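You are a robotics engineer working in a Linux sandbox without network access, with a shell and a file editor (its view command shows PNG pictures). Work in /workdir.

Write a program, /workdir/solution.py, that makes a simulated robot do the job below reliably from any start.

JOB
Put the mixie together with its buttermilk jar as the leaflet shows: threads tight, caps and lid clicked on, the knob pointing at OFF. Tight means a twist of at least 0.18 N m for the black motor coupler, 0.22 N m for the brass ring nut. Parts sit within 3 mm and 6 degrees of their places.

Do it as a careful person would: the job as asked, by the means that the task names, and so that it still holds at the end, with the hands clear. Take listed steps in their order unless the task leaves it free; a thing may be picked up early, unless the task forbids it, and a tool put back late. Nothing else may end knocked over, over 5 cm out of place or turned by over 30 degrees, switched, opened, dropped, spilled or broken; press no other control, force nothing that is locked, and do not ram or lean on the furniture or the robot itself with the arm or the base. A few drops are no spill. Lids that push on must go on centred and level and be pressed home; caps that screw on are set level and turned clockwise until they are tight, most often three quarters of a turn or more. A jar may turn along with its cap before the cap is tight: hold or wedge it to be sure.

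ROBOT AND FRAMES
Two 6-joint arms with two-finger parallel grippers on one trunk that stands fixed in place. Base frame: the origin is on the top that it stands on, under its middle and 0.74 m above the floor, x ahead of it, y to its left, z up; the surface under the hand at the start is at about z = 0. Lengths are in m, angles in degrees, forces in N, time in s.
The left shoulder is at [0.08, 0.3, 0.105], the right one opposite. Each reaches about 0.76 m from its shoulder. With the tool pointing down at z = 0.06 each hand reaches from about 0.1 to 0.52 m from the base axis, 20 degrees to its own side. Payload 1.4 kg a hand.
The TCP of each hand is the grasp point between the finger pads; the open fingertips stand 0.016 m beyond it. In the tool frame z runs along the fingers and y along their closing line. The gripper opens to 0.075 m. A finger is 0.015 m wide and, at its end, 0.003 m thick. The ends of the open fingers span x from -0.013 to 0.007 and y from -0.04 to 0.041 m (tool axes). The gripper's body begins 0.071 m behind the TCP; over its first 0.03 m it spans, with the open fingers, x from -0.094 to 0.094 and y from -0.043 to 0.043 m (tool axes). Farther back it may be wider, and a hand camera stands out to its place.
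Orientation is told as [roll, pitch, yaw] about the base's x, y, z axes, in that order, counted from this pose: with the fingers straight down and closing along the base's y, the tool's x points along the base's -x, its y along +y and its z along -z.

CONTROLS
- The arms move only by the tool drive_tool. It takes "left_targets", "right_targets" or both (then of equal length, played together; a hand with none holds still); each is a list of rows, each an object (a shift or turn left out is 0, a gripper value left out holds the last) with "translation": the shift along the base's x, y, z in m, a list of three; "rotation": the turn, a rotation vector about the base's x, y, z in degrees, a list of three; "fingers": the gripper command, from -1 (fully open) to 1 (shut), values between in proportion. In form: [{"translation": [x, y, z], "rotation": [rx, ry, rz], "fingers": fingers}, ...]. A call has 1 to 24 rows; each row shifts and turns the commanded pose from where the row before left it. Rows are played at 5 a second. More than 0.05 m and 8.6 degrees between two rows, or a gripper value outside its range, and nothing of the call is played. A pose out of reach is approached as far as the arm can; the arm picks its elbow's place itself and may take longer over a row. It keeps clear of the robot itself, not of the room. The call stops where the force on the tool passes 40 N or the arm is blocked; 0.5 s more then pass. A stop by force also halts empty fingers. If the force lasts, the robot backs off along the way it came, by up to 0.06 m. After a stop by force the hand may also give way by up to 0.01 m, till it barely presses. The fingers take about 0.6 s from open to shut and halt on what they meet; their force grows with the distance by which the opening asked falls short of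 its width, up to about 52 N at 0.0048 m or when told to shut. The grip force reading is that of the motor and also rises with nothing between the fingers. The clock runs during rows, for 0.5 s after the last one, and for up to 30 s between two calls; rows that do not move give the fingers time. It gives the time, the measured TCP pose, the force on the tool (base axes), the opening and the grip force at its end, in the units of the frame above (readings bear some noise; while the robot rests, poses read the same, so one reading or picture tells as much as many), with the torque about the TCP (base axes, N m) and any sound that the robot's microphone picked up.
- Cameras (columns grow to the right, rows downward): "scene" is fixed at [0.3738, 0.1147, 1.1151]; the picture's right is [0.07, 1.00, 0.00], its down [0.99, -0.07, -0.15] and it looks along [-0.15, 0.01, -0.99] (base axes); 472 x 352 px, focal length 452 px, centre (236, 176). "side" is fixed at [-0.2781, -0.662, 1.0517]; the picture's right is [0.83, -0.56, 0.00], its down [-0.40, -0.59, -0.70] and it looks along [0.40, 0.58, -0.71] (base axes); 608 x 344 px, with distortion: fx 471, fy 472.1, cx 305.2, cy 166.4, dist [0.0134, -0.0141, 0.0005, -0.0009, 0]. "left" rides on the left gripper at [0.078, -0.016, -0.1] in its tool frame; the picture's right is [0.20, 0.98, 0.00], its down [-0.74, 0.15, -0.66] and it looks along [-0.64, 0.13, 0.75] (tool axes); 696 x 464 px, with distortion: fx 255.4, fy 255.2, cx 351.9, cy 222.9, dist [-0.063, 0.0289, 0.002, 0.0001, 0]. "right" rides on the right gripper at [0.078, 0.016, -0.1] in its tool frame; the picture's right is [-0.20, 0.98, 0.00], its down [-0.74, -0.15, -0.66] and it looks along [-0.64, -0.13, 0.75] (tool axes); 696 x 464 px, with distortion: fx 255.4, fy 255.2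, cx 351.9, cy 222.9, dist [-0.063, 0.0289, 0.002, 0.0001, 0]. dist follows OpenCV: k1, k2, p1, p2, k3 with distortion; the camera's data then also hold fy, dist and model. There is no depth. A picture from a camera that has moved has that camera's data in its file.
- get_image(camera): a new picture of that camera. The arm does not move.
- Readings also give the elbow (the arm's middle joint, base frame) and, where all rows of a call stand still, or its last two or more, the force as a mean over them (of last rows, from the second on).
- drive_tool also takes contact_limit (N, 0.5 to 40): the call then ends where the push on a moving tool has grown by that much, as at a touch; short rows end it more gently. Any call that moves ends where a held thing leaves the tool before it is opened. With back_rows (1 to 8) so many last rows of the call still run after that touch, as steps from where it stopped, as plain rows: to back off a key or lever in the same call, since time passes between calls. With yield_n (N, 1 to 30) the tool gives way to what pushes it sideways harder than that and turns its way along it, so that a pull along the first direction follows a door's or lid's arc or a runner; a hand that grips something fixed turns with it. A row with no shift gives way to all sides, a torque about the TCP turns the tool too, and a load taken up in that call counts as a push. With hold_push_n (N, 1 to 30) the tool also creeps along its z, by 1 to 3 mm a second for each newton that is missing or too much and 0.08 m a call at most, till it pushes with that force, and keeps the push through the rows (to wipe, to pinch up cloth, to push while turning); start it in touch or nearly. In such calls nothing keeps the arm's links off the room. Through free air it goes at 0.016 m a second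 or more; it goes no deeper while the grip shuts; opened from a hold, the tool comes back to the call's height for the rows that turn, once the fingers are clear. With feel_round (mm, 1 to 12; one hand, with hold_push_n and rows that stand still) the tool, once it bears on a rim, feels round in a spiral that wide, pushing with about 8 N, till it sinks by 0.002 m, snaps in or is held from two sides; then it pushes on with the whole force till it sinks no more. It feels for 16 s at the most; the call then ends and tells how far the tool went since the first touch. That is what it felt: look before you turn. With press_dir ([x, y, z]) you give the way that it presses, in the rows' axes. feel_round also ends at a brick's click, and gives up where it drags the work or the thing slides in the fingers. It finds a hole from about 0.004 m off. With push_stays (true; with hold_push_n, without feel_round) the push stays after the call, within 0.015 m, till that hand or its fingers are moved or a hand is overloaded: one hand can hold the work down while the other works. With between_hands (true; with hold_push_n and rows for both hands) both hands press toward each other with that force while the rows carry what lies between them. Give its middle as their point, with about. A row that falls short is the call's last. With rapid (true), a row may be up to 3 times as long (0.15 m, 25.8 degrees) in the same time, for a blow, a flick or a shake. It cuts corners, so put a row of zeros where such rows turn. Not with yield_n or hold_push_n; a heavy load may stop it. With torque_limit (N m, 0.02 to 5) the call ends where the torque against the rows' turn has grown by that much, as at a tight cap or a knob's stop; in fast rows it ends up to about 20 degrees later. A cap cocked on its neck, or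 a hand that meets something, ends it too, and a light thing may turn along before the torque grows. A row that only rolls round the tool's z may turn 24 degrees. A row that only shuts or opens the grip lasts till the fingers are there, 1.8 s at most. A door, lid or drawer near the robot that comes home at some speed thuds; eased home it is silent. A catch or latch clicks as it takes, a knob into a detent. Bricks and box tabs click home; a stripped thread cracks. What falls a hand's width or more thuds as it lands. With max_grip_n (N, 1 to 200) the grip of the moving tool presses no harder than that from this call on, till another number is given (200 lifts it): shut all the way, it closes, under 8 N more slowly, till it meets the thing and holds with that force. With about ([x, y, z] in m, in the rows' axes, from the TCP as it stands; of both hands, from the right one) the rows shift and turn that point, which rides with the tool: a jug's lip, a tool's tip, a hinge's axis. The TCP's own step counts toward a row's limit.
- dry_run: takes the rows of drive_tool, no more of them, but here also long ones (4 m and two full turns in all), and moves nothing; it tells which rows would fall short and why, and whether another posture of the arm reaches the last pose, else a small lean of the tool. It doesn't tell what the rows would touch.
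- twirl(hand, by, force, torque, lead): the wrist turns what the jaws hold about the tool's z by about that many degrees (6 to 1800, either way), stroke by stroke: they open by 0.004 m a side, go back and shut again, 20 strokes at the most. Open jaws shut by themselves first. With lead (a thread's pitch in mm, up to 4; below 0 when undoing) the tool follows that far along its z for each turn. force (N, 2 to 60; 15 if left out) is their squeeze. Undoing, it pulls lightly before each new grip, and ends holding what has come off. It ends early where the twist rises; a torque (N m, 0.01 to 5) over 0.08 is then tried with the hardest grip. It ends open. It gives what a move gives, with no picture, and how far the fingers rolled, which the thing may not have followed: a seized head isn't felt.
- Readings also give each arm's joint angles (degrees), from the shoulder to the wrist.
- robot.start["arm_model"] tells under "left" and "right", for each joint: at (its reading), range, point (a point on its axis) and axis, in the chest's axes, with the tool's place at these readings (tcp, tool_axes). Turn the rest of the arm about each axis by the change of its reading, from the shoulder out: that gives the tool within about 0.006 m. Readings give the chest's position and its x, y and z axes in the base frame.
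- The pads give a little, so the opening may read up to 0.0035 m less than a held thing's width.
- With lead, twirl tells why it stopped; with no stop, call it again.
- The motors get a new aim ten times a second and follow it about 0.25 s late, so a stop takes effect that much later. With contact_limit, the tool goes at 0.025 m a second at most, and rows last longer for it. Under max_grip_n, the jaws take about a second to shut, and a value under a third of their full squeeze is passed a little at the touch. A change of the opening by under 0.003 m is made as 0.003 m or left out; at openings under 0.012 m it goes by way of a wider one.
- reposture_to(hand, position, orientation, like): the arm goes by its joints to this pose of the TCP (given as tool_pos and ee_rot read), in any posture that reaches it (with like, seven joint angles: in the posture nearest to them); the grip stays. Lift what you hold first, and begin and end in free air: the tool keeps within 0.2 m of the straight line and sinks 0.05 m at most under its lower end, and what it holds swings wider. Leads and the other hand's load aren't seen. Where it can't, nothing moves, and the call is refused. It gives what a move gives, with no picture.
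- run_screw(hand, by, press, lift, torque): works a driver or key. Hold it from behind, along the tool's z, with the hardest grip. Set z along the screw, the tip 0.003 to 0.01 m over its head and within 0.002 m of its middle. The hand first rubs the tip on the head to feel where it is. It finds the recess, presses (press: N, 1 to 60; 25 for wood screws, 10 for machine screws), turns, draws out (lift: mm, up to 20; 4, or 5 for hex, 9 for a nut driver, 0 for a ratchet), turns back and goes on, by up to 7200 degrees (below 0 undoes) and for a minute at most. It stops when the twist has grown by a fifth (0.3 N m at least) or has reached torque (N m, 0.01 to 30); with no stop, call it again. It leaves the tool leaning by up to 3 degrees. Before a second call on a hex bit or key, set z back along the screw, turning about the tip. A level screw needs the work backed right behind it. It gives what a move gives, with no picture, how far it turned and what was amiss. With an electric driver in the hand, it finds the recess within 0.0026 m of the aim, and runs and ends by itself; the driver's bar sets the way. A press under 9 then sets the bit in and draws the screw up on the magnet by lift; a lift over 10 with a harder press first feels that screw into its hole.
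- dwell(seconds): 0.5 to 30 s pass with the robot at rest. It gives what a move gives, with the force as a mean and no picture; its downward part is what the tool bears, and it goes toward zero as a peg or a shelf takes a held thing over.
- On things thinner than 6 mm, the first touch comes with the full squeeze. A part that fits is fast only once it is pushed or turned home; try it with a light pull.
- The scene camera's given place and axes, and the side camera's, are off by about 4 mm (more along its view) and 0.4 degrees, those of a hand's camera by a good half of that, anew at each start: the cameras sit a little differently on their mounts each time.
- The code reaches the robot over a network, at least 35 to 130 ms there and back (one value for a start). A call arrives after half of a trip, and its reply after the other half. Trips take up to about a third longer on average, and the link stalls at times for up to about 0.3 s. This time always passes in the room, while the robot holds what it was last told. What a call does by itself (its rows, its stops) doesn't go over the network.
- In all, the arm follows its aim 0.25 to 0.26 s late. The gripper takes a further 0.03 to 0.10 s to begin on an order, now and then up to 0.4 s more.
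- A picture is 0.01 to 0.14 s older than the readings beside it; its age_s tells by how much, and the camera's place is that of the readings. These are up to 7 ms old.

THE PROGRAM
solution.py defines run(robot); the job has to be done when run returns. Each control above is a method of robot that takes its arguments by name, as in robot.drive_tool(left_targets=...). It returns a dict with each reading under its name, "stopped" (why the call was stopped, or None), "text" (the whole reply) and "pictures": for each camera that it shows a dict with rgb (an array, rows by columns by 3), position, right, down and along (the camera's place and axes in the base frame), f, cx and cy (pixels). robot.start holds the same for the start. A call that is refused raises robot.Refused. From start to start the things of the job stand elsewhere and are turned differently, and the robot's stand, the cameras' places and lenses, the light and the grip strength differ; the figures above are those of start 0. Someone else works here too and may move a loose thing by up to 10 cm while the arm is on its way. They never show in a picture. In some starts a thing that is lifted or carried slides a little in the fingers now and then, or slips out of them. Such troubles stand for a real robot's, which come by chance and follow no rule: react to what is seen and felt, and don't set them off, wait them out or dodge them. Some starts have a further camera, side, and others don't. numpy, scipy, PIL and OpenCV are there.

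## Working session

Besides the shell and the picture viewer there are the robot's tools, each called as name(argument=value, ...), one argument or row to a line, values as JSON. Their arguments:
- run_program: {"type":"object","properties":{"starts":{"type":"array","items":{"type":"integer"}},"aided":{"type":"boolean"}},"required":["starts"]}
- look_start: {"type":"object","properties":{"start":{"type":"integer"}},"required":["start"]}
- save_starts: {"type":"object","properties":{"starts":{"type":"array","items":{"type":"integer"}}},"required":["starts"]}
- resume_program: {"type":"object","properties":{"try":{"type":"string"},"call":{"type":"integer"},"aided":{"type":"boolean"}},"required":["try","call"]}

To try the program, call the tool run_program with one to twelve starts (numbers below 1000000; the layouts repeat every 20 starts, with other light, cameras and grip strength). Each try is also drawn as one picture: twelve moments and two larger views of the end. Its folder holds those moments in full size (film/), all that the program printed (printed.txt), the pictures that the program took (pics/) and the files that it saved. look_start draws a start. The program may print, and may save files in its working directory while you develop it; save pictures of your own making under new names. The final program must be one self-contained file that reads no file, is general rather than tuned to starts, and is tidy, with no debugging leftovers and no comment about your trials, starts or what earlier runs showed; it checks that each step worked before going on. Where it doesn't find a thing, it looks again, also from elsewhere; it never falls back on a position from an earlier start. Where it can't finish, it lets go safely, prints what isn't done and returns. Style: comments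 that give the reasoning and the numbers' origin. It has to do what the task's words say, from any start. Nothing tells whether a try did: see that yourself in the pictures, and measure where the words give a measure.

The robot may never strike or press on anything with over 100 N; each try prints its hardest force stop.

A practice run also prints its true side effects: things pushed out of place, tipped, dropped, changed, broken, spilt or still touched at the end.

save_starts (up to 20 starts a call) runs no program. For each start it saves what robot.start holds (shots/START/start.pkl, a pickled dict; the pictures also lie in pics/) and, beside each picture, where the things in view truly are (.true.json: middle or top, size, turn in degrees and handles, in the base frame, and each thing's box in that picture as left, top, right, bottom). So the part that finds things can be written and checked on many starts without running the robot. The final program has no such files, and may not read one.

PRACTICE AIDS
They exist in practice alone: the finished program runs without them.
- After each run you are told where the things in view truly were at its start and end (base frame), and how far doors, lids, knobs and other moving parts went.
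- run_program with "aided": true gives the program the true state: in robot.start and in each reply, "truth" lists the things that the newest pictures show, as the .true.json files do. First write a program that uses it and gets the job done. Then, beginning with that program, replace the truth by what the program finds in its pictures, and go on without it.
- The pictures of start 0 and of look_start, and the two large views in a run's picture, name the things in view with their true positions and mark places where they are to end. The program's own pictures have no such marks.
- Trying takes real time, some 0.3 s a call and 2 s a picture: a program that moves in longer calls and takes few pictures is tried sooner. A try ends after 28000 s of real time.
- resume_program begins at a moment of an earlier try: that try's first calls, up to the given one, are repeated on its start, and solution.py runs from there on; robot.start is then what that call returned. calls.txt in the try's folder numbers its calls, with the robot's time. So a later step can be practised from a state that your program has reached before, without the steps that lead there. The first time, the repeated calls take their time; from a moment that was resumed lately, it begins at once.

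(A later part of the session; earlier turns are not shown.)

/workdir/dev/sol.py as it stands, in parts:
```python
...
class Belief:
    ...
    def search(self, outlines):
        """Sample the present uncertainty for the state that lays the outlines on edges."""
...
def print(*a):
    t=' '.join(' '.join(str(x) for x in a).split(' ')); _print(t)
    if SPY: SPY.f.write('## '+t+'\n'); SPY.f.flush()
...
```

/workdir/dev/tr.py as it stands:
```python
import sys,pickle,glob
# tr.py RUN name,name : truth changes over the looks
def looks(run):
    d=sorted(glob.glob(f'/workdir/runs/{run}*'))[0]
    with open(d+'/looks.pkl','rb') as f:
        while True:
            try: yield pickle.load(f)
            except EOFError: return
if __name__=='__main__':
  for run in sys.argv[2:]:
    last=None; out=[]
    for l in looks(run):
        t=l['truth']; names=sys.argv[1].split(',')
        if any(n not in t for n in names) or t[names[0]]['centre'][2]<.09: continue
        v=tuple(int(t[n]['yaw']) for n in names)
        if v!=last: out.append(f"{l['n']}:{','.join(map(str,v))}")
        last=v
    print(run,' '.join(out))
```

run_program(
  starts=[200,201,202,203,204,205,206,207,208,209,210,211],
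  aided=false,
)

```text
start 200: the program ran to its end; ended at 1374 s after 786 calls; force stops 0; side effects: none; picture: runs/031_start200/film.png
truly, at the start (base frame, m): mixie motor middle [0.332, 0.091, 0.059], turned -88.0 degrees; grey drip shield middle [0.242, -0.065, 0.008], turned -90.0 degrees; jar spindle middle [0.242, -0.225, 0.042], turned -90.0 degrees; black jar foot middle [0.242, 0.464, 0.037], turned -90.0 degrees; red seal middle [0.224, 0.29, 0.015], turned -90.0 degrees; steel mixie jar middle [0.41, 0.432, 0.038], turned -90.0 degrees; orange spacer middle [0.314, 0.289, 0.016], turned -90.0 degrees; wavy whipper middle [0.332, -0.16, 0.01], turned -90.0 degrees; black motor coupler middle [0.242, -0.145, 0.014], turned -90.0 degrees; brass ring nut middle [0.332, -0.07, 0.01], turned -90.0 degrees; blue spindle cap middle [0.332, -0.25, 0.013], turned -90.0 degrees; white jar lid middle [0.442, -0.11, 0.018], turned -90.0 degrees; red lid stopper middle [0.447, -0.26, 0.015], turned -90.0 degrees; speed knob middle [0.409, 0.289, 0.013], turned -90.0 degrees; teal tray middle [0.334, 0.389, 0.011], turned -90.0 degrees; dark green tray middle [0.357, -0.17, 0.007], turned -90.0 degrees
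truly, at the end (base frame, m): mixie motor middle [0.332, 0.091, 0.059], turned -88.0 degrees; grey drip shield middle [0.361, 0.092, 0.104], turned -57.0 degrees; black jar foot middle [0.36, 0.089, 0.133], turned 152.0 degrees; red seal middle [0.361, 0.092, 0.145], turned -151.0 degrees; steel mixie jar middle [0.363, 0.07, 0.182], turned -85.0 degrees; orange spacer middle [0.362, 0.092, 0.169], turned -121.0 degrees; black motor coupler middle [0.362, 0.092, 0.117], turned -67.0 degrees; brass ring nut middle [0.362, 0.092, 0.157], turned -80.0 degrees; blue spindle cap middle [0.362, 0.092, 0.194], turned -61.0 degrees; white jar lid middle [0.361, 0.091, 0.224], turned -93.0 degrees; red lid stopper middle [0.361, 0.091, 0.24], turned -14.0 degrees; speed knob middle [0.249, 0.088, 0.051], turned -88.0 degrees; dishcloth middle [0.156, -0.497, 0.019], its own corners [[0.114, -0.474, 0.001], [0.111, -0.553, 0.007], [0.253, -0.544, 0.002], [0.3, -0.422, 0.001]], 27% lying open; teal tray middle [0.334, 0.389, 0.011], turned -90.0 degrees; dark green tray middle [0.357, -0.17, 0.007], turned -90.0 degrees
coupler: the coupler was moved
The mixie is put together.

start 201: the program ran to its end; ended at 1494 s after 851 calls; force stops 0; side effects: none; picture: runs/031_start201/film.png
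truly, at the start (base frame, m): mixie motor middle [0.301, 0.121, 0.059], turned -87.0 degrees; grey drip shield middle [0.226, -0.063, 0.008], turned -91.0 degrees; jar spindle middle [0.224, -0.223, 0.042], turned -91.0 degrees; black jar foot middle [0.257, 0.502, 0.037], turned -95.0 degrees; red seal middle [0.224, 0.33, 0.015], turned -95.0 degrees; steel mixie jar middle [0.421, 0.455, 0.038], turned -95.0 degrees; orange spacer middle [0.313, 0.321, 0.016], turned -95.0 degrees; wavy whipper middle [0.315, -0.159, 0.01], turned -91.0 degrees; black motor coupler middle [0.225, -0.143, 0.014], turned -91.0 degrees; brass ring nut middle [0.316, -0.069, 0.01], turned -91.0 degrees; blue spindle cap middle [0.314, -0.249, 0.013], turned -91.0 degrees; white jar lid middle [0.426, -0.111, 0.018], turned -91.0 degrees; red lid stopper middle [0.428, -0.261, 0.015], turned -91.0 degrees; speed knob middle [0.408, 0.312, 0.013], turned -95.0 degrees; teal tray middle [0.342, 0.419, 0.011], turned -95.0 degrees; dark green tray middle [0.34, -0.17, 0.007], turned -91.0 degrees
truly, at the end (base frame, m): mixie motor middle [0.301, 0.121, 0.059], turned -87.0 degrees; grey drip shield middle [0.331, 0.123, 0.104], turned -57.0 degrees; jar spindle middle [0.331, 0.122, 0.157], turned -58.0 degrees; black jar foot middle [0.329, 0.12, 0.133], turned 153.0 degrees; red seal middle [0.33, 0.122, 0.145], turned -172.0 degrees; steel mixie jar middle [0.332, 0.101, 0.182], turned -87.0 degrees; orange spacer middle [0.331, 0.122, 0.169], turned -138.0 degrees; wavy whipper middle [0.331, 0.122, 0.179], turned -59.0 degrees; black motor coupler middle [0.331, 0.123, 0.117], turned -40.0 degrees; brass ring nut middle [0.33, 0.122, 0.157], turned -78.0 degrees; white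 jar lid middle [0.331, 0.122, 0.224], turned -77.0 degrees; red lid stopper middle [0.331, 0.122, 0.24], turned -6.0 degrees; speed knob middle [0.218, 0.116, 0.051], turned -86.0 degrees; dishcloth middle [0.156, -0.497, 0.019], its own corners [[0.114, -0.474, 0.001], [0.111, -0.553, 0.007], [0.253, -0.544, 0.002], [0.3, -0.422, 0.001]], 27% lying open; teal tray middle [0.342, 0.419, 0.011], turned -95.0 degrees; dark green tray middle [0.34, -0.17, 0.007], turned -91.0 degrees
The mixie is put together.

start 202: the program ran to its end; ended at 1542 s after 867 calls; force stops 0; side effects: none; picture: runs/031_start202/film.png
truly, at the start (base frame, m): mixie motor middle [0.311, 0.114, 0.059], turned -99.0 degrees; grey drip shield middle [0.238, -0.062, 0.008], turned -91.0 degrees; jar spindle middle [0.235, -0.222, 0.042], turned -91.0 degrees; black jar foot middle [0.232, 0.497, 0.037], turned -87.0 degrees; red seal middle [0.225, 0.321, 0.015], turned -87.0 degrees; steel mixie jar middle [0.401, 0.476, 0.038], turned -87.0 degrees; orange spacer middle [0.315, 0.326, 0.016], turned -87.0 degrees; wavy whipper middle [0.326, -0.158, 0.01], turned -91.0 degrees; black motor coupler middle [0.237, -0.142, 0.014], turned -91.0 degrees; brass ring nut middle [0.328, -0.069, 0.01], turned -91.0 degrees; blue spindle cap middle [0.325, -0.248, 0.013], turned -91.0 degrees; white jar lid middle [0.437, -0.111, 0.018], turned -91.0 degrees; red lid stopper middle [0.439, -0.261, 0.015], turned -91.0 degrees; speed knob middle [0.41, 0.332, 0.013], turned -87.0 degrees; dark green tray middle [0.351, -0.169, 0.007], turned -91.0 degrees; teal tray middle [0.329, 0.427, 0.011], turned -87.0 degrees
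truly, at the end (base frame, m): mixie motor middle [0.311, 0.114, 0.059], turned -99.0 degrees; grey drip shield middle [0.34, 0.11, 0.104], turned -61.0 degrees; black jar foot middle [0.339, 0.107, 0.133], turned 140.0 degrees; red seal middle [0.34, 0.108, 0.146], turned -158.0 degrees; steel mixie jar middle [0.336, 0.088, 0.182], turned -99.0 degrees; orange spacer middle [0.34, 0.109, 0.169], turned -125.0 degrees; black motor coupler middle [0.341, 0.109, 0.117], turned -57.0 degrees; brass ring nut middle [0.34, 0.109, 0.158], turned -24.0 degrees; blue spindle cap middle [0.34, 0.108, 0.194], turned -61.0 degrees; white jar lid middle [0.34, 0.109, 0.224], turned -93.0 degrees; red lid stopper middle [0.34, 0.109, 0.24], turned -15.0 degrees; speed knob middle [0.229, 0.127, 0.051], turned -98.0 degrees; dishcloth middle [0.156, -0.497, 0.019], its own corners [[0.114, -0.474, 0.001], [0.111, -0.553, 0.007], [0.253, -0.544, 0.002], [0.3, -0.422, 0.001]], 27% lying open; teal tray middle [0.329, 0.427, 0.011], turned -87.0 degrees; dark green tray middle [0.351, -0.169, 0.007], turned -91.0 degrees
The mixie is put together.

start 203: the program ran to its end; ended at 1112 s after 572 calls; force stops 0; side effects: none; picture: runs/031_start203/film.png
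truly, at the start (base frame, m): mixie motor middle [0.305, 0.099, 0.059], turned -90.0 degrees; grey drip shield middle [0.238, -0.063, 0.008], turned -93.0 degrees; jar spindle middle [0.23, -0.222, 0.042], turned -93.0 degrees; black jar foot middle [0.233, 0.467, 0.037], turned -91.0 degrees; red seal middle [0.213, 0.292, 0.015], turned -91.0 degrees; steel mixie jar middle [0.4, 0.433, 0.038], turned -91.0 degrees; orange spacer middle [0.303, 0.291, 0.016], turned -91.0 degrees; wavy whipper middle [0.323, -0.162, 0.01], turned -93.0 degrees; black motor coupler middle [0.234, -0.142, 0.014], turned -93.0 degrees; brass ring nut middle [0.327, -0.072, 0.01], turned -93.0 degrees; blue spindle cap middle [0.318, -0.252, 0.013], turned -93.0 degrees; white jar lid middle [0.435, -0.118, 0.018], turned -93.0 degrees; red lid stopper middle [0.433, -0.268, 0.015], turned -93.0 degrees; speed knob middle [0.398, 0.289, 0.013], turned -91.0 degrees; teal tray middle [0.324, 0.39, 0.011], turned -91.0 degrees; dark green tray middle [0.347, -0.173, 0.007], turned -93.0 degrees
truly, at the end (base frame, m): mixie motor middle [0.305, 0.099, 0.059], turned -90.0 degrees; grey drip shield middle [0.335, 0.099, 0.104], turned -64.0 degrees; jar spindle middle [0.335, 0.099, 0.157], turned -60.0 degrees; black jar foot middle [0.333, 0.097, 0.133], turned 152.0 degrees; red seal middle [0.334, 0.1, 0.146], turned -168.0 degrees; steel mixie jar middle [0.327, 0.118, 0.182], turned 112.0 degrees; orange spacer middle [0.303, 0.291, 0.016], turned -91.0 degrees; wavy whipper middle [0.323, -0.162, 0.01], turned -93.0 degrees; black motor coupler middle [0.335, 0.099, 0.117], turned -58.0 degrees; brass ring nut middle [0.335, 0.099, 0.159], turned 115.0 degrees; blue spindle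 cap middle [0.318, -0.252, 0.013], turned -93.0 degrees; white jar lid middle [0.435, -0.118, 0.018], turned -93.0 degrees; red lid stopper middle [0.433, -0.268, 0.015], turned -93.0 degrees; speed knob middle [0.398, 0.289, 0.013], turned -91.0 degrees; dishcloth middle [0.156, -0.497, 0.019], its own corners [[0.114, -0.474, 0.001], [0.111, -0.553, 0.007], [0.253, -0.544, 0.002], [0.3, -0.422, 0.001]], 27% lying open; teal tray middle [0.324, 0.39, 0.011], turned -91.0 degrees
jar: the jar was moved
nut: the jar has left its place
nut: no hand can bring the jar to its place
nut: no hand can bring the jar to its place
nut: no hand can bring the jar to its place
nut: no hand can bring the jar to its place
nut: no hand can bring the jar to its place
nut: no hand can bring the jar to its place
nut: no hand can bring the jar to its place
Not done: nut, spacer, whipper, cap, lid, stopper, knob (no hand can bring the jar to its place).

start 204: the program ran to its end; ended at 1536 s after 871 calls; force stops 0; side effects: none; picture: runs/031_start204/film.png
truly, at the start (base frame, m): mixie motor middle [0.282, 0.096, 0.059], turned -93.0 degrees; grey drip shield middle [0.242, -0.065, 0.008], turned -90.0 degrees; jar spindle middle [0.242, -0.225, 0.042], turned -90.0 degrees; black jar foot middle [0.218, 0.475, 0.037], turned -82.0 degrees; red seal middle [0.224, 0.299, 0.015], turned -82.0 degrees; steel mixie jar middle [0.388, 0.467, 0.038], turned -82.0 degrees; orange spacer middle [0.313, 0.311, 0.016], turned -82.0 degrees; wavy whipper middle [0.332, -0.16, 0.01], turned -90.0 degrees; black motor coupler middle [0.242, -0.145, 0.014], turned -90.0 degrees; brass ring nut middle [0.332, -0.07, 0.01], turned -90.0 degrees; blue spindle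 cap middle [0.332, -0.25, 0.013], turned -90.0 degrees; white jar lid middle [0.442, -0.11, 0.018], turned -90.0 degrees; red lid stopper middle [0.447, -0.26, 0.015], turned -90.0 degrees; speed knob middle [0.407, 0.324, 0.013], turned -82.0 degrees; dark green tray middle [0.357, -0.17, 0.007], turned -90.0 degrees; teal tray middle [0.32, 0.413, 0.011], turned -82.0 degrees
truly, at the end (base frame, m): mixie motor middle [0.282, 0.096, 0.059], turned -93.0 degrees; grey drip shield middle [0.312, 0.095, 0.104], turned -65.0 degrees; jar spindle middle [0.312, 0.094, 0.157], turned -61.0 degrees; black jar foot middle [0.311, 0.092, 0.133], turned 146.0 degrees; red seal middle [0.312, 0.094, 0.145], turned -149.0 degrees; steel mixie jar middle [0.311, 0.072, 0.182], turned -91.0 degrees; wavy whipper middle [0.313, 0.094, 0.179], turned -68.0 degrees; blue spindle cap middle [0.312, 0.094, 0.194], turned -65.0 degrees; white jar lid middle [0.311, 0.093, 0.224], turned -97.0 degrees; red lid stopper middle [0.311, 0.093, 0.24], turned -37.0 degrees; speed knob middle [0.2, 0.101, 0.051], turned -93.0 degrees; dishcloth middle [0.156, -0.497, 0.019], its own corners [[0.114, -0.474, 0.001], [0.111, -0.553, 0.007], [0.253, -0.544, 0.002], [0.3, -0.422, 0.001]], 27% lying open; teal tray middle [0.319, 0.413, 0.011], turned -82.0 degrees; dark green tray middle [0.357, -0.17, 0.007], turned -90.0 degrees; cream tray middle [0.33, -0.5, -0.217], turned -90.0 degrees
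coupler: the coupler was moved
The mixie is put together.

start 205: the program ran to its end; ended at 1420 s after 862 calls; force stops 0; side effects: none; picture: runs/031_start205/film.png
truly, at the start (base frame, m): mixie motor middle [0.27, 0.007, 0.059], turned -95.0 degrees; grey drip shield middle [0.236, -0.159, 0.008], turned -92.0 degrees; jar spindle middle [0.231, -0.319, 0.042], turned -92.0 degrees; black jar foot middle [0.24, 0.357, 0.037], turned -92.0 degrees; red seal middle [0.217, 0.183, 0.015], turned -92.0 degrees; steel mixie jar middle [0.406, 0.321, 0.038], turned -92.0 degrees; orange spacer middle [0.307, 0.18, 0.016], turned -92.0 degrees; wavy whipper middle [0.323, -0.257, 0.01], turned -92.0 degrees; black motor coupler middle [0.234, -0.239, 0.014], turned -92.0 degrees; brass ring nut middle [0.326, -0.167, 0.01], turned -92.0 degrees; blue spindle cap middle [0.32, -0.347, 0.013], turned -92.0 degrees; white jar lid middle [0.435, -0.21, 0.018], turned -92.0 degrees; red lid stopper middle [0.435, -0.36, 0.015], turned -92.0 degrees; speed knob middle [0.402, 0.178, 0.013], turned -92.0 degrees; dark green tray middle [0.348, -0.268, 0.007], turned -92.0 degrees; teal tray middle [0.33, 0.28, 0.011], turned -92.0 degrees
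truly, at the end (base frame, m): mixie motor middle [0.27, 0.007, 0.059], turned -95.0 degrees; grey drip shield middle [0.299, 0.004, 0.104], turned -49.0 degrees; jar spindle middle [0.299, 0.004, 0.157], turned 0.0 degrees; black jar foot middle [0.298, 0.001, 0.133], turned 145.0 degrees; red seal middle [0.298, 0.004, 0.145], turned -120.0 degrees; steel mixie jar middle [0.299, -0.018, 0.182], turned -90.0 degrees; wavy whipper middle [0.299, 0.003, 0.179], turned -15.0 degrees; black motor coupler middle [0.3, 0.004, 0.117], turned -44.0 degrees; blue spindle cap middle [0.299, 0.004, 0.194], turned -26.0 degrees; white jar lid middle [0.299, 0.003, 0.224], turned -52.0 degrees; red lid stopper middle [0.299, 0.003, 0.24], turned -28.0 degrees; speed knob middle [0.187, 0.013, 0.051], turned -95.0 degrees; dishcloth middle [0.156, -0.597, 0.019], its own corners [[0.114, -0.574, 0.001], [0.111, -0.653, 0.007], [0.253, -0.644, 0.002], [0.3, -0.522, 0.001]], 27% lying open; teal tray middle [0.33, 0.28, 0.011], turned -92.0 degrees; dark green tray middle [0.348, -0.268, 0.007], turned -92.0 degrees
whipper: the whipper was moved
The mixie is put together.

start 206: the program ran to its end; ended at 1498 s after 831 calls; force stops 0; side effects: none; picture: runs/031_start206/film.png
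truly, at the start (base frame, m): mixie motor middle [0.322, 0.113, 0.059], turned -90.0 degrees; grey drip shield middle [0.236, -0.061, 0.008], turned -90.0 degrees; jar spindle middle [0.237, -0.221, 0.042], turned -90.0 degrees; black jar foot middle [0.23, 0.46, 0.037], turned -91.0 degrees; red seal middle [0.21, 0.285, 0.015], turned -91.0 degrees; steel mixie jar middle [0.397, 0.426, 0.038], turned -91.0 degrees; orange spacer middle [0.3, 0.283, 0.016], turned -91.0 degrees; wavy whipper middle [0.326, -0.156, 0.01], turned -90.0 degrees; black motor coupler middle [0.236, -0.141, 0.014], turned -90.0 degrees; brass ring nut middle [0.326, -0.066, 0.01], turned -90.0 degrees; blue spindle cap middle [0.327, -0.246, 0.013], turned -90.0 degrees; white jar lid middle [0.436, -0.105, 0.018], turned -90.0 degrees; red lid stopper middle [0.442, -0.255, 0.015], turned -90.0 degrees; speed knob middle [0.395, 0.282, 0.013], turned -91.0 degrees; teal tray middle [0.321, 0.383, 0.011], turned -91.0 degrees; dark green tray middle [0.351, -0.166, 0.007], turned -90.0 degrees
truly, at the end (base frame, m): mixie motor middle [0.396, 0.091, 0.059], turned -90.0 degrees; grey drip shield middle [0.426, 0.091, 0.104], turned -53.0 degrees; black jar foot middle [0.426, 0.088, 0.133], turned 149.0 degrees; red seal middle [0.426, 0.091, 0.145], turned -147.0 degrees; steel mixie jar middle [0.426, 0.068, 0.182], turned -91.0 degrees; orange spacer middle [0.428, 0.09, 0.169], turned -113.0 degrees; black motor coupler middle [0.426, 0.09, 0.117], turned -62.0 degrees; brass ring nut middle [0.427, 0.09, 0.157], turned -80.0 degrees; blue spindle cap middle [0.428, 0.09, 0.194], turned -53.0 degrees; white jar lid middle [0.427, 0.09, 0.224], turned -76.0 degrees; red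 lid stopper middle [0.427, 0.09, 0.24], turned -29.0 degrees; speed knob middle [0.313, 0.091, 0.051], turned -90.0 degrees; dishcloth middle [0.156, -0.497, 0.019], its own corners [[0.114, -0.474, 0.001], [0.111, -0.553, 0.007], [0.253, -0.544, 0.002], [0.3, -0.422, 0.001]], 27% lying open; teal tray middle [0.321, 0.383, 0.011], turned -91.0 degrees; dark green tray middle [0.351, -0.166, 0.007], turned -90.0 degrees
nut: the nut slipped out of the fingers
The mixie is put together.

start 207: the program ran to its end; ended at 1548 s after 922 calls; force stops 0; side effects: none; picture: runs/031_start207/film.png
truly, at the start (base frame, m): mixie motor middle [0.3, 0.111, 0.059], turned -100.0 degrees; grey drip shield middle [0.229, -0.061, 0.008], turned -90.0 degrees; jar spindle middle [0.228, -0.221, 0.042], turned -90.0 degrees; black jar foot middle [0.24, 0.521, 0.037], turned -101.0 degrees; red seal middle [0.19, 0.352, 0.015], turned -101.0 degrees; steel mixie jar middle [0.398, 0.459, 0.038], turned -101.0 degrees; orange spacer middle [0.278, 0.335, 0.016], turned -101.0 degrees; wavy whipper middle [0.319, -0.156, 0.01], turned -90.0 degrees; black motor coupler middle [0.229, -0.141, 0.014], turned -90.0 degrees; brass ring nut middle [0.319, -0.066, 0.01], turned -90.0 degrees; blue spindle cap middle [0.318, -0.246, 0.013], turned -90.0 degrees; white jar lid middle [0.429, -0.107, 0.018], turned -90.0 degrees; red lid stopper middle [0.433, -0.257, 0.015], turned -90.0 degrees; speed knob middle [0.372, 0.317, 0.013], turned -101.0 degrees; dark green tray middle [0.344, -0.167, 0.007], turned -90.0 degrees; teal tray middle [0.317, 0.43, 0.011], turned -101.0 degrees
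truly, at the end (base frame, m): mixie motor middle [0.299, 0.111, 0.059], turned -100.0 degrees; grey drip shield middle [0.329, 0.106, 0.104], turned -60.0 degrees; jar spindle middle [0.33, 0.106, 0.157], turned -51.0 degrees; black jar foot middle [0.328, 0.103, 0.133], turned 140.0 degrees; red seal middle [0.329, 0.106, 0.145], turned 169.0 degrees; steel mixie jar middle [0.327, 0.085, 0.182], turned -99.0 degrees; orange spacer middle [0.33, 0.105, 0.169], turned -147.0 degrees; wavy whipper middle [0.33, 0.105, 0.179], turned -59.0 degrees; black motor coupler middle [0.329, 0.106, 0.117], turned -57.0 degrees; brass ring nut middle [0.33, 0.105, 0.157], turned -80.0 degrees; blue spindle cap middle [0.33, 0.106, 0.194], turned -62.0 degrees; white jar lid middle [0.33, 0.106, 0.224], turned -79.0 degrees; red lid stopper middle [0.33, 0.106, 0.24], turned -12.0 degrees; speed knob middle [0.218, 0.126, 0.051], turned -100.0 degrees; dishcloth middle [0.156, -0.497, 0.019], its own corners [[0.114, -0.474, 0.001], [0.111, -0.553, 0.007], [0.253, -0.544, 0.002], [0.3, -0.422, 0.001]], 27% lying open; teal tray middle [0.317, 0.43, 0.011], turned -101.0 degrees
nut: the jar has left its place
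The mixie is put together.

start 208: the program ran to its end; ended at 1822 s after 1172 calls; force stops 0; side effects: none; picture: runs/031_start208/film.png
truly, at the start (base frame, m): mixie motor middle [0.287, 0.0, 0.059], turned -89.0 degrees; grey drip shield middle [0.226, -0.17, 0.008], turned -87.0 degrees; jar spindle middle [0.235, -0.329, 0.042], turned -87.0 degrees; black jar foot middle [0.212, 0.348, 0.037], turned -81.0 degrees; red seal middle [0.221, 0.172, 0.015], turned -81.0 degrees; steel mixie jar middle [0.383, 0.342, 0.038], turned -81.0 degrees; orange spacer middle [0.31, 0.185, 0.016], turned -81.0 degrees; wavy whipper middle [0.321, -0.26, 0.01], turned -87.0 degrees; black motor coupler middle [0.23, -0.25, 0.014], turned -87.0 degrees; brass ring nut middle [0.316, -0.17, 0.01], turned -87.0 degrees; blue spindle cap middle [0.326, -0.35, 0.013], turned -87.0 degrees; white jar lid middle [0.428, -0.204, 0.018], turned -87.0 degrees; red lid stopper middle [0.441, -0.353, 0.015], turned -87.0 degrees; speed knob middle [0.404, 0.2, 0.013], turned -81.0 degrees; dark green tray middle [0.346, -0.268, 0.007], turned -87.0 degrees; teal tray middle [0.315, 0.287, 0.011], turned -81.0 degrees
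truly, at the end (base frame, m): mixie motor middle [0.287, 0.0, 0.059], turned -89.0 degrees; jar spindle middle [0.317, 0.0, 0.157], turned 1.0 degrees; black jar foot middle [0.316, -0.002, 0.133], turned 152.0 degrees; red seal middle [0.318, 0.0, 0.145], turned -93.0 degrees; steel mixie jar middle [0.319, -0.021, 0.182], turned -85.0 degrees; orange spacer middle [0.318, 0.0, 0.169], turned -105.0 degrees; wavy whipper middle [0.318, 0.0, 0.179], turned -45.0 degrees; black motor coupler middle [0.317, 0.0, 0.117], turned -53.0 degrees; brass ring nut middle [0.318, 0.0, 0.157], turned -61.0 degrees; blue spindle cap middle [0.317, 0.0, 0.194], turned -26.0 degrees; white jar lid middle [0.317, 0.0, 0.224], turned -53.0 degrees; red lid stopper middle [0.317, 0.0, 0.24], turned -30.0 degrees; speed knob middle [0.204, -0.002, 0.051], turned -88.0 degrees; dishcloth middle [0.156, -0.597, 0.019], its own corners [[0.114, -0.574, 0.001], [0.111, -0.653, 0.007], [0.253, -0.644, 0.002], [0.3, -0.522, 0.001]], 27% lying open; teal tray middle [0.315, 0.287, 0.011], turned -81.0 degrees; dark green tray middle [0.347, -0.268, 0.007], turned -87.0 degrees
nut: something is in the right hand's way
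nut: the jar has left its place
The mixie is put together.

start 209: the program ran to its end; ended at 1394 s after 776 calls; force stops 0; side effects: none; picture: runs/031_start209/film.png
truly, at the start (base frame, m): mixie motor middle [0.277, 0.11, 0.059], turned -92.0 degrees; grey drip shield middle [0.242, -0.065, 0.008], turned -90.0 degrees; jar spindle middle [0.242, -0.225, 0.042], turned -90.0 degrees; black jar foot middle [0.227, 0.48, 0.037], turned -85.0 degrees; red seal middle [0.223, 0.304, 0.015], turned -85.0 degrees; steel mixie jar middle [0.396, 0.462, 0.038], turned -85.0 degrees; orange spacer middle [0.313, 0.311, 0.016], turned -85.0 degrees; wavy whipper middle [0.332, -0.16, 0.01], turned -90.0 degrees; black motor coupler middle [0.242, -0.145, 0.014], turned -90.0 degrees; brass ring nut middle [0.332, -0.07, 0.01], turned -90.0 degrees; blue spindle cap middle [0.332, -0.25, 0.013], turned -90.0 degrees; white jar lid middle [0.442, -0.11, 0.018], turned -90.0 degrees; red lid stopper middle [0.447, -0.26, 0.015], turned -90.0 degrees; speed knob middle [0.408, 0.318, 0.013], turned -85.0 degrees; teal tray middle [0.325, 0.412, 0.011], turned -85.0 degrees; dark green tray middle [0.357, -0.17, 0.007], turned -90.0 degrees
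truly, at the end (base frame, m): mixie motor middle [0.277, 0.11, 0.059], turned -92.0 degrees; grey drip shield middle [0.307, 0.109, 0.104], turned -62.0 degrees; jar spindle middle [0.307, 0.109, 0.157], turned -63.0 degrees; black jar foot middle [0.306, 0.106, 0.133], turned 147.0 degrees; red seal middle [0.307, 0.109, 0.145], turned -157.0 degrees; steel mixie jar middle [0.306, 0.088, 0.182], turned -91.0 degrees; orange spacer middle [0.308, 0.109, 0.169], turned -125.0 degrees; wavy whipper middle [0.308, 0.109, 0.179], turned -58.0 degrees; black motor coupler middle [0.307, 0.109, 0.117], turned -56.0 degrees; brass ring nut middle [0.307, 0.109, 0.157], turned -98.0 degrees; blue spindle cap middle [0.307, 0.109, 0.194], turned -63.0 degrees; white jar lid middle [0.307, 0.109, 0.224], turned -80.0 degrees; red lid stopper middle [0.307, 0.109, 0.24], turned -37.0 degrees; speed knob middle [0.194, 0.113, 0.051], turned -92.0 degrees; dishcloth middle [0.156, -0.497, 0.019], its own corners [[0.114, -0.474, 0.001], [0.111, -0.553, 0.007], [0.253, -0.544, 0.002], [0.3, -0.422, 0.001]], 27% lying open; teal tray middle [0.325, 0.412, 0.011], turned -85.0 degrees
The mixie is put together.

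start 210: the program ran to its end; ended at 1397 s after 806 calls; force stops 0; side effects: none; picture: runs/031_start210/film.png
truly, at the start (base frame, m): mixie motor middle [0.292, 0.101, 0.059], turned -84.0 degrees; grey drip shield middle [0.242, -0.065, 0.008], turned -90.0 degrees; jar spindle middle [0.242, -0.225, 0.042], turned -90.0 degrees; black jar foot middle [0.243, 0.489, 0.037], turned -89.0 degrees; red seal middle [0.23, 0.314, 0.015], turned -89.0 degrees; steel mixie jar middle [0.411, 0.462, 0.038], turned -89.0 degrees; orange spacer middle [0.32, 0.316, 0.016], turned -89.0 degrees; wavy whipper middle [0.332, -0.16, 0.01], turned -90.0 degrees; black motor coupler middle [0.242, -0.145, 0.014], turned -90.0 degrees; brass ring nut middle [0.332, -0.07, 0.01], turned -90.0 degrees; blue spindle cap middle [0.332, -0.25, 0.013], turned -90.0 degrees; white jar lid middle [0.442, -0.11, 0.018], turned -90.0 degrees; red lid stopper middle [0.447, -0.26, 0.015], turned -90.0 degrees; speed knob middle [0.415, 0.319, 0.013], turned -89.0 degrees; teal tray middle [0.337, 0.417, 0.011], turned -89.0 degrees; dark green tray middle [0.357, -0.17, 0.007], turned -90.0 degrees
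truly, at the end (base frame, m): mixie motor middle [0.292, 0.101, 0.059], turned -84.0 degrees; grey drip shield middle [0.322, 0.104, 0.104], turned -62.0 degrees; jar spindle middle [0.322, 0.104, 0.157], turned -54.0 degrees; black jar foot middle [0.321, 0.101, 0.133], turned 156.0 degrees; red seal middle [0.321, 0.103, 0.145], turned -162.0 degrees; steel mixie jar middle [0.323, 0.082, 0.182], turned -84.0 degrees; orange spacer middle [0.322, 0.104, 0.169], turned -129.0 degrees; wavy whipper middle [0.322, 0.104, 0.179], turned -61.0 degrees; black motor coupler middle [0.322, 0.104, 0.117], turned -104.0 degrees; brass ring nut middle [0.322, 0.103, 0.157], turned -96.0 degrees; blue spindle cap middle [0.322, 0.104, 0.194], turned -63.0 degrees; white jar lid middle [0.321, 0.103, 0.224], turned -95.0 degrees; red lid stopper middle [0.321, 0.103, 0.24], turned -38.0 degrees; speed knob middle [0.21, 0.092, 0.051], turned -83.0 degrees; dishcloth middle [0.156, -0.497, 0.019], its own corners [[0.114, -0.474, 0.001], [0.111, -0.553, 0.007], [0.253, -0.544, 0.002], [0.3, -0.422, 0.001]], 27% lying open; teal tray middle [0.337, 0.417, 0.011], turned -89.0 degrees
coupler: the coupler was moved
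The mixie is put together.

start 211: the program ran to its end; ended at 1431 s after 821 calls; force stops 0; side effects: none; picture: runs/031_start211/film.png
truly, at the start (base frame, m): mixie motor middle [0.284, 0.11, 0.059], turned -96.0 degrees; grey drip shield middle [0.242, -0.065, 0.008], turned -90.0 degrees; jar spindle middle [0.242, -0.225, 0.042], turned -90.0 degrees; black jar foot middle [0.265, 0.465, 0.037], turned -90.0 degrees; red seal middle [0.247, 0.29, 0.015], turned -90.0 degrees; steel mixie jar middle [0.432, 0.434, 0.038], turned -90.0 degrees; orange spacer middle [0.337, 0.29, 0.016], turned -90.0 degrees; wavy whipper middle [0.332, -0.16, 0.01], turned -90.0 degrees; black motor coupler middle [0.242, -0.145, 0.014], turned -90.0 degrees; brass ring nut middle [0.332, -0.07, 0.01], turned -90.0 degrees; blue spindle cap middle [0.332, -0.25, 0.013], turned -90.0 degrees; white jar lid middle [0.442, -0.11, 0.018], turned -90.0 degrees; red lid stopper middle [0.447, -0.26, 0.015], turned -90.0 degrees; speed knob middle [0.432, 0.29, 0.013], turned -90.0 degrees; teal tray middle [0.357, 0.39, 0.011], turned -90.0 degrees; dark green tray middle [0.357, -0.17, 0.007], turned -90.0 degrees
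truly, at the end (base frame, m): mixie motor middle [0.284, 0.11, 0.059], turned -96.0 degrees; grey drip shield middle [0.314, 0.107, 0.104], turned -62.0 degrees; black jar foot middle [0.312, 0.105, 0.133], turned 143.0 degrees; red seal middle [0.313, 0.107, 0.145], turned -142.0 degrees; steel mixie jar middle [0.311, 0.087, 0.182], turned -95.0 degrees; orange spacer middle [0.314, 0.107, 0.169], turned -126.0 degrees; wavy whipper middle [0.314, 0.107, 0.179], turned -61.0 degrees; black motor coupler middle [0.314, 0.107, 0.117], turned -112.0 degrees; brass ring nut middle [0.314, 0.107, 0.157], turned -82.0 degrees; white jar lid middle [0.313, 0.108, 0.224], turned -81.0 degrees; red lid stopper middle [0.313, 0.108, 0.24], turned -39.0 degrees; speed knob middle [0.202, 0.119, 0.051], turned -96.0 degrees; dishcloth middle [0.156, -0.497, 0.019], its own corners [[0.114, -0.474, 0.001], [0.111, -0.553, 0.007], [0.253, -0.544, 0.002], [0.3, -0.422, 0.001]], 27% lying open; teal tray middle [0.357, 0.39, 0.011], turned -90.0 degrees; dark green tray middle [0.357, -0.17, 0.007], turned -90.0 degrees
coupler: the coupler was moved
jar: the jar is not home
The mixie is put together.
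```

```bash
cd /workdir; cat > dev/jy.py <<'E'
import sys,glob,re
for d in sorted(sum((glob.glob(f'runs/{r}*') for r in sys.argv[1:]),[])):
    cur=None; o=[]
    for l in open(d+'/calls.log'):
        m=re.search(r'CHECKPOINT (\w+)',l)
        if m: cur=m[1]
        m=re.search(r'(?:SURVEY|look (\d+) .*\|) jar .*? yaw (\S+) .*TRUE .* yaw (\S+)',l)
        if m:
            s=f'{float(m[2]):.0f}/{float(m[3]):.0f}'
            if not o or abs(float(m[2])-a)>4 or abs(float(m[3])-b)>4: o.append(f'{m[1] or "S"}:{s}'); a,b=float(m[2]),float(m[3])
    print(d[5:],' '.join(o))
E
python3 dev/jy.py 030_start152 027_start10{5,6,8} 027_start113 030_start135 030_start142; python3 dev/tr.py jar 027_start10{5,6,8} 027_start113 | cut -c1-260
```

```text
027_start105 4:-1/-2 530:-9/-9 598:1/1 620:-4/-5
027_start106 4:1/-1 552:38/-66 583:4/-100 641:36/-103 673:3/-135 714:39/-135 742:0/-169 742:5/-169 746:-0/-169 780:37/-169 809:0/159
027_start108 4:10/9 388:3/0 725:-5/-5 791:6/5
027_start113 4:6/4 385:2/2 540:-8/-6 575:6/5
030_start135 4:6/1 S:2/1 388:-2/2 390:7/10 420:11/11 555:6/5
030_start142 4:8/3 367:3/3 379:-6/-3 402:-2/-2 423:-6/-6
030_start152 4:87/4 354:91/4 366:8/-79 505:10/-84 505:-84/-84 540:10/10
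027_start105 393:-92 407:-93 420:-94 424:-93 466:-94 472:-95 490:-96 514:-97 520:-98 529:-99 543:-97 568:-99 580:-96 598:-89 602:-90 620:-95 624:-94 638:-95 650:-96 787:-95
027_start106 400:-90 407:-89 413:-90 475:-92 518:-93 524:-155 530:-156 551:-157 552:-156 562:-153 583:170 602:167 619:168 624:167 651:170 673:135 691:136 697:137 703:136 713:135 724:137 731:138 742:101 790:104 809:69 831:68 977:69
027_start108 388:-90 395:-88 451:-89 477:-88 487:-90 511:-91 523:-90 535:-91 587:-92 629:-93 635:-92 647:-93 695:-94 713:-95 736:-92 760:-91 766:-92 791:-85 819:-86 836:-87 837:-86 846:-87 968:-85 1016:-86 1062:-85 1109:-86
027_start113 381:-88 388:-87 395:-88 405:-87 451:-88 457:-89 523:-90 529:-96 550:-93 575:-85 601:-86 607:-87 751:-85 796:-86
```

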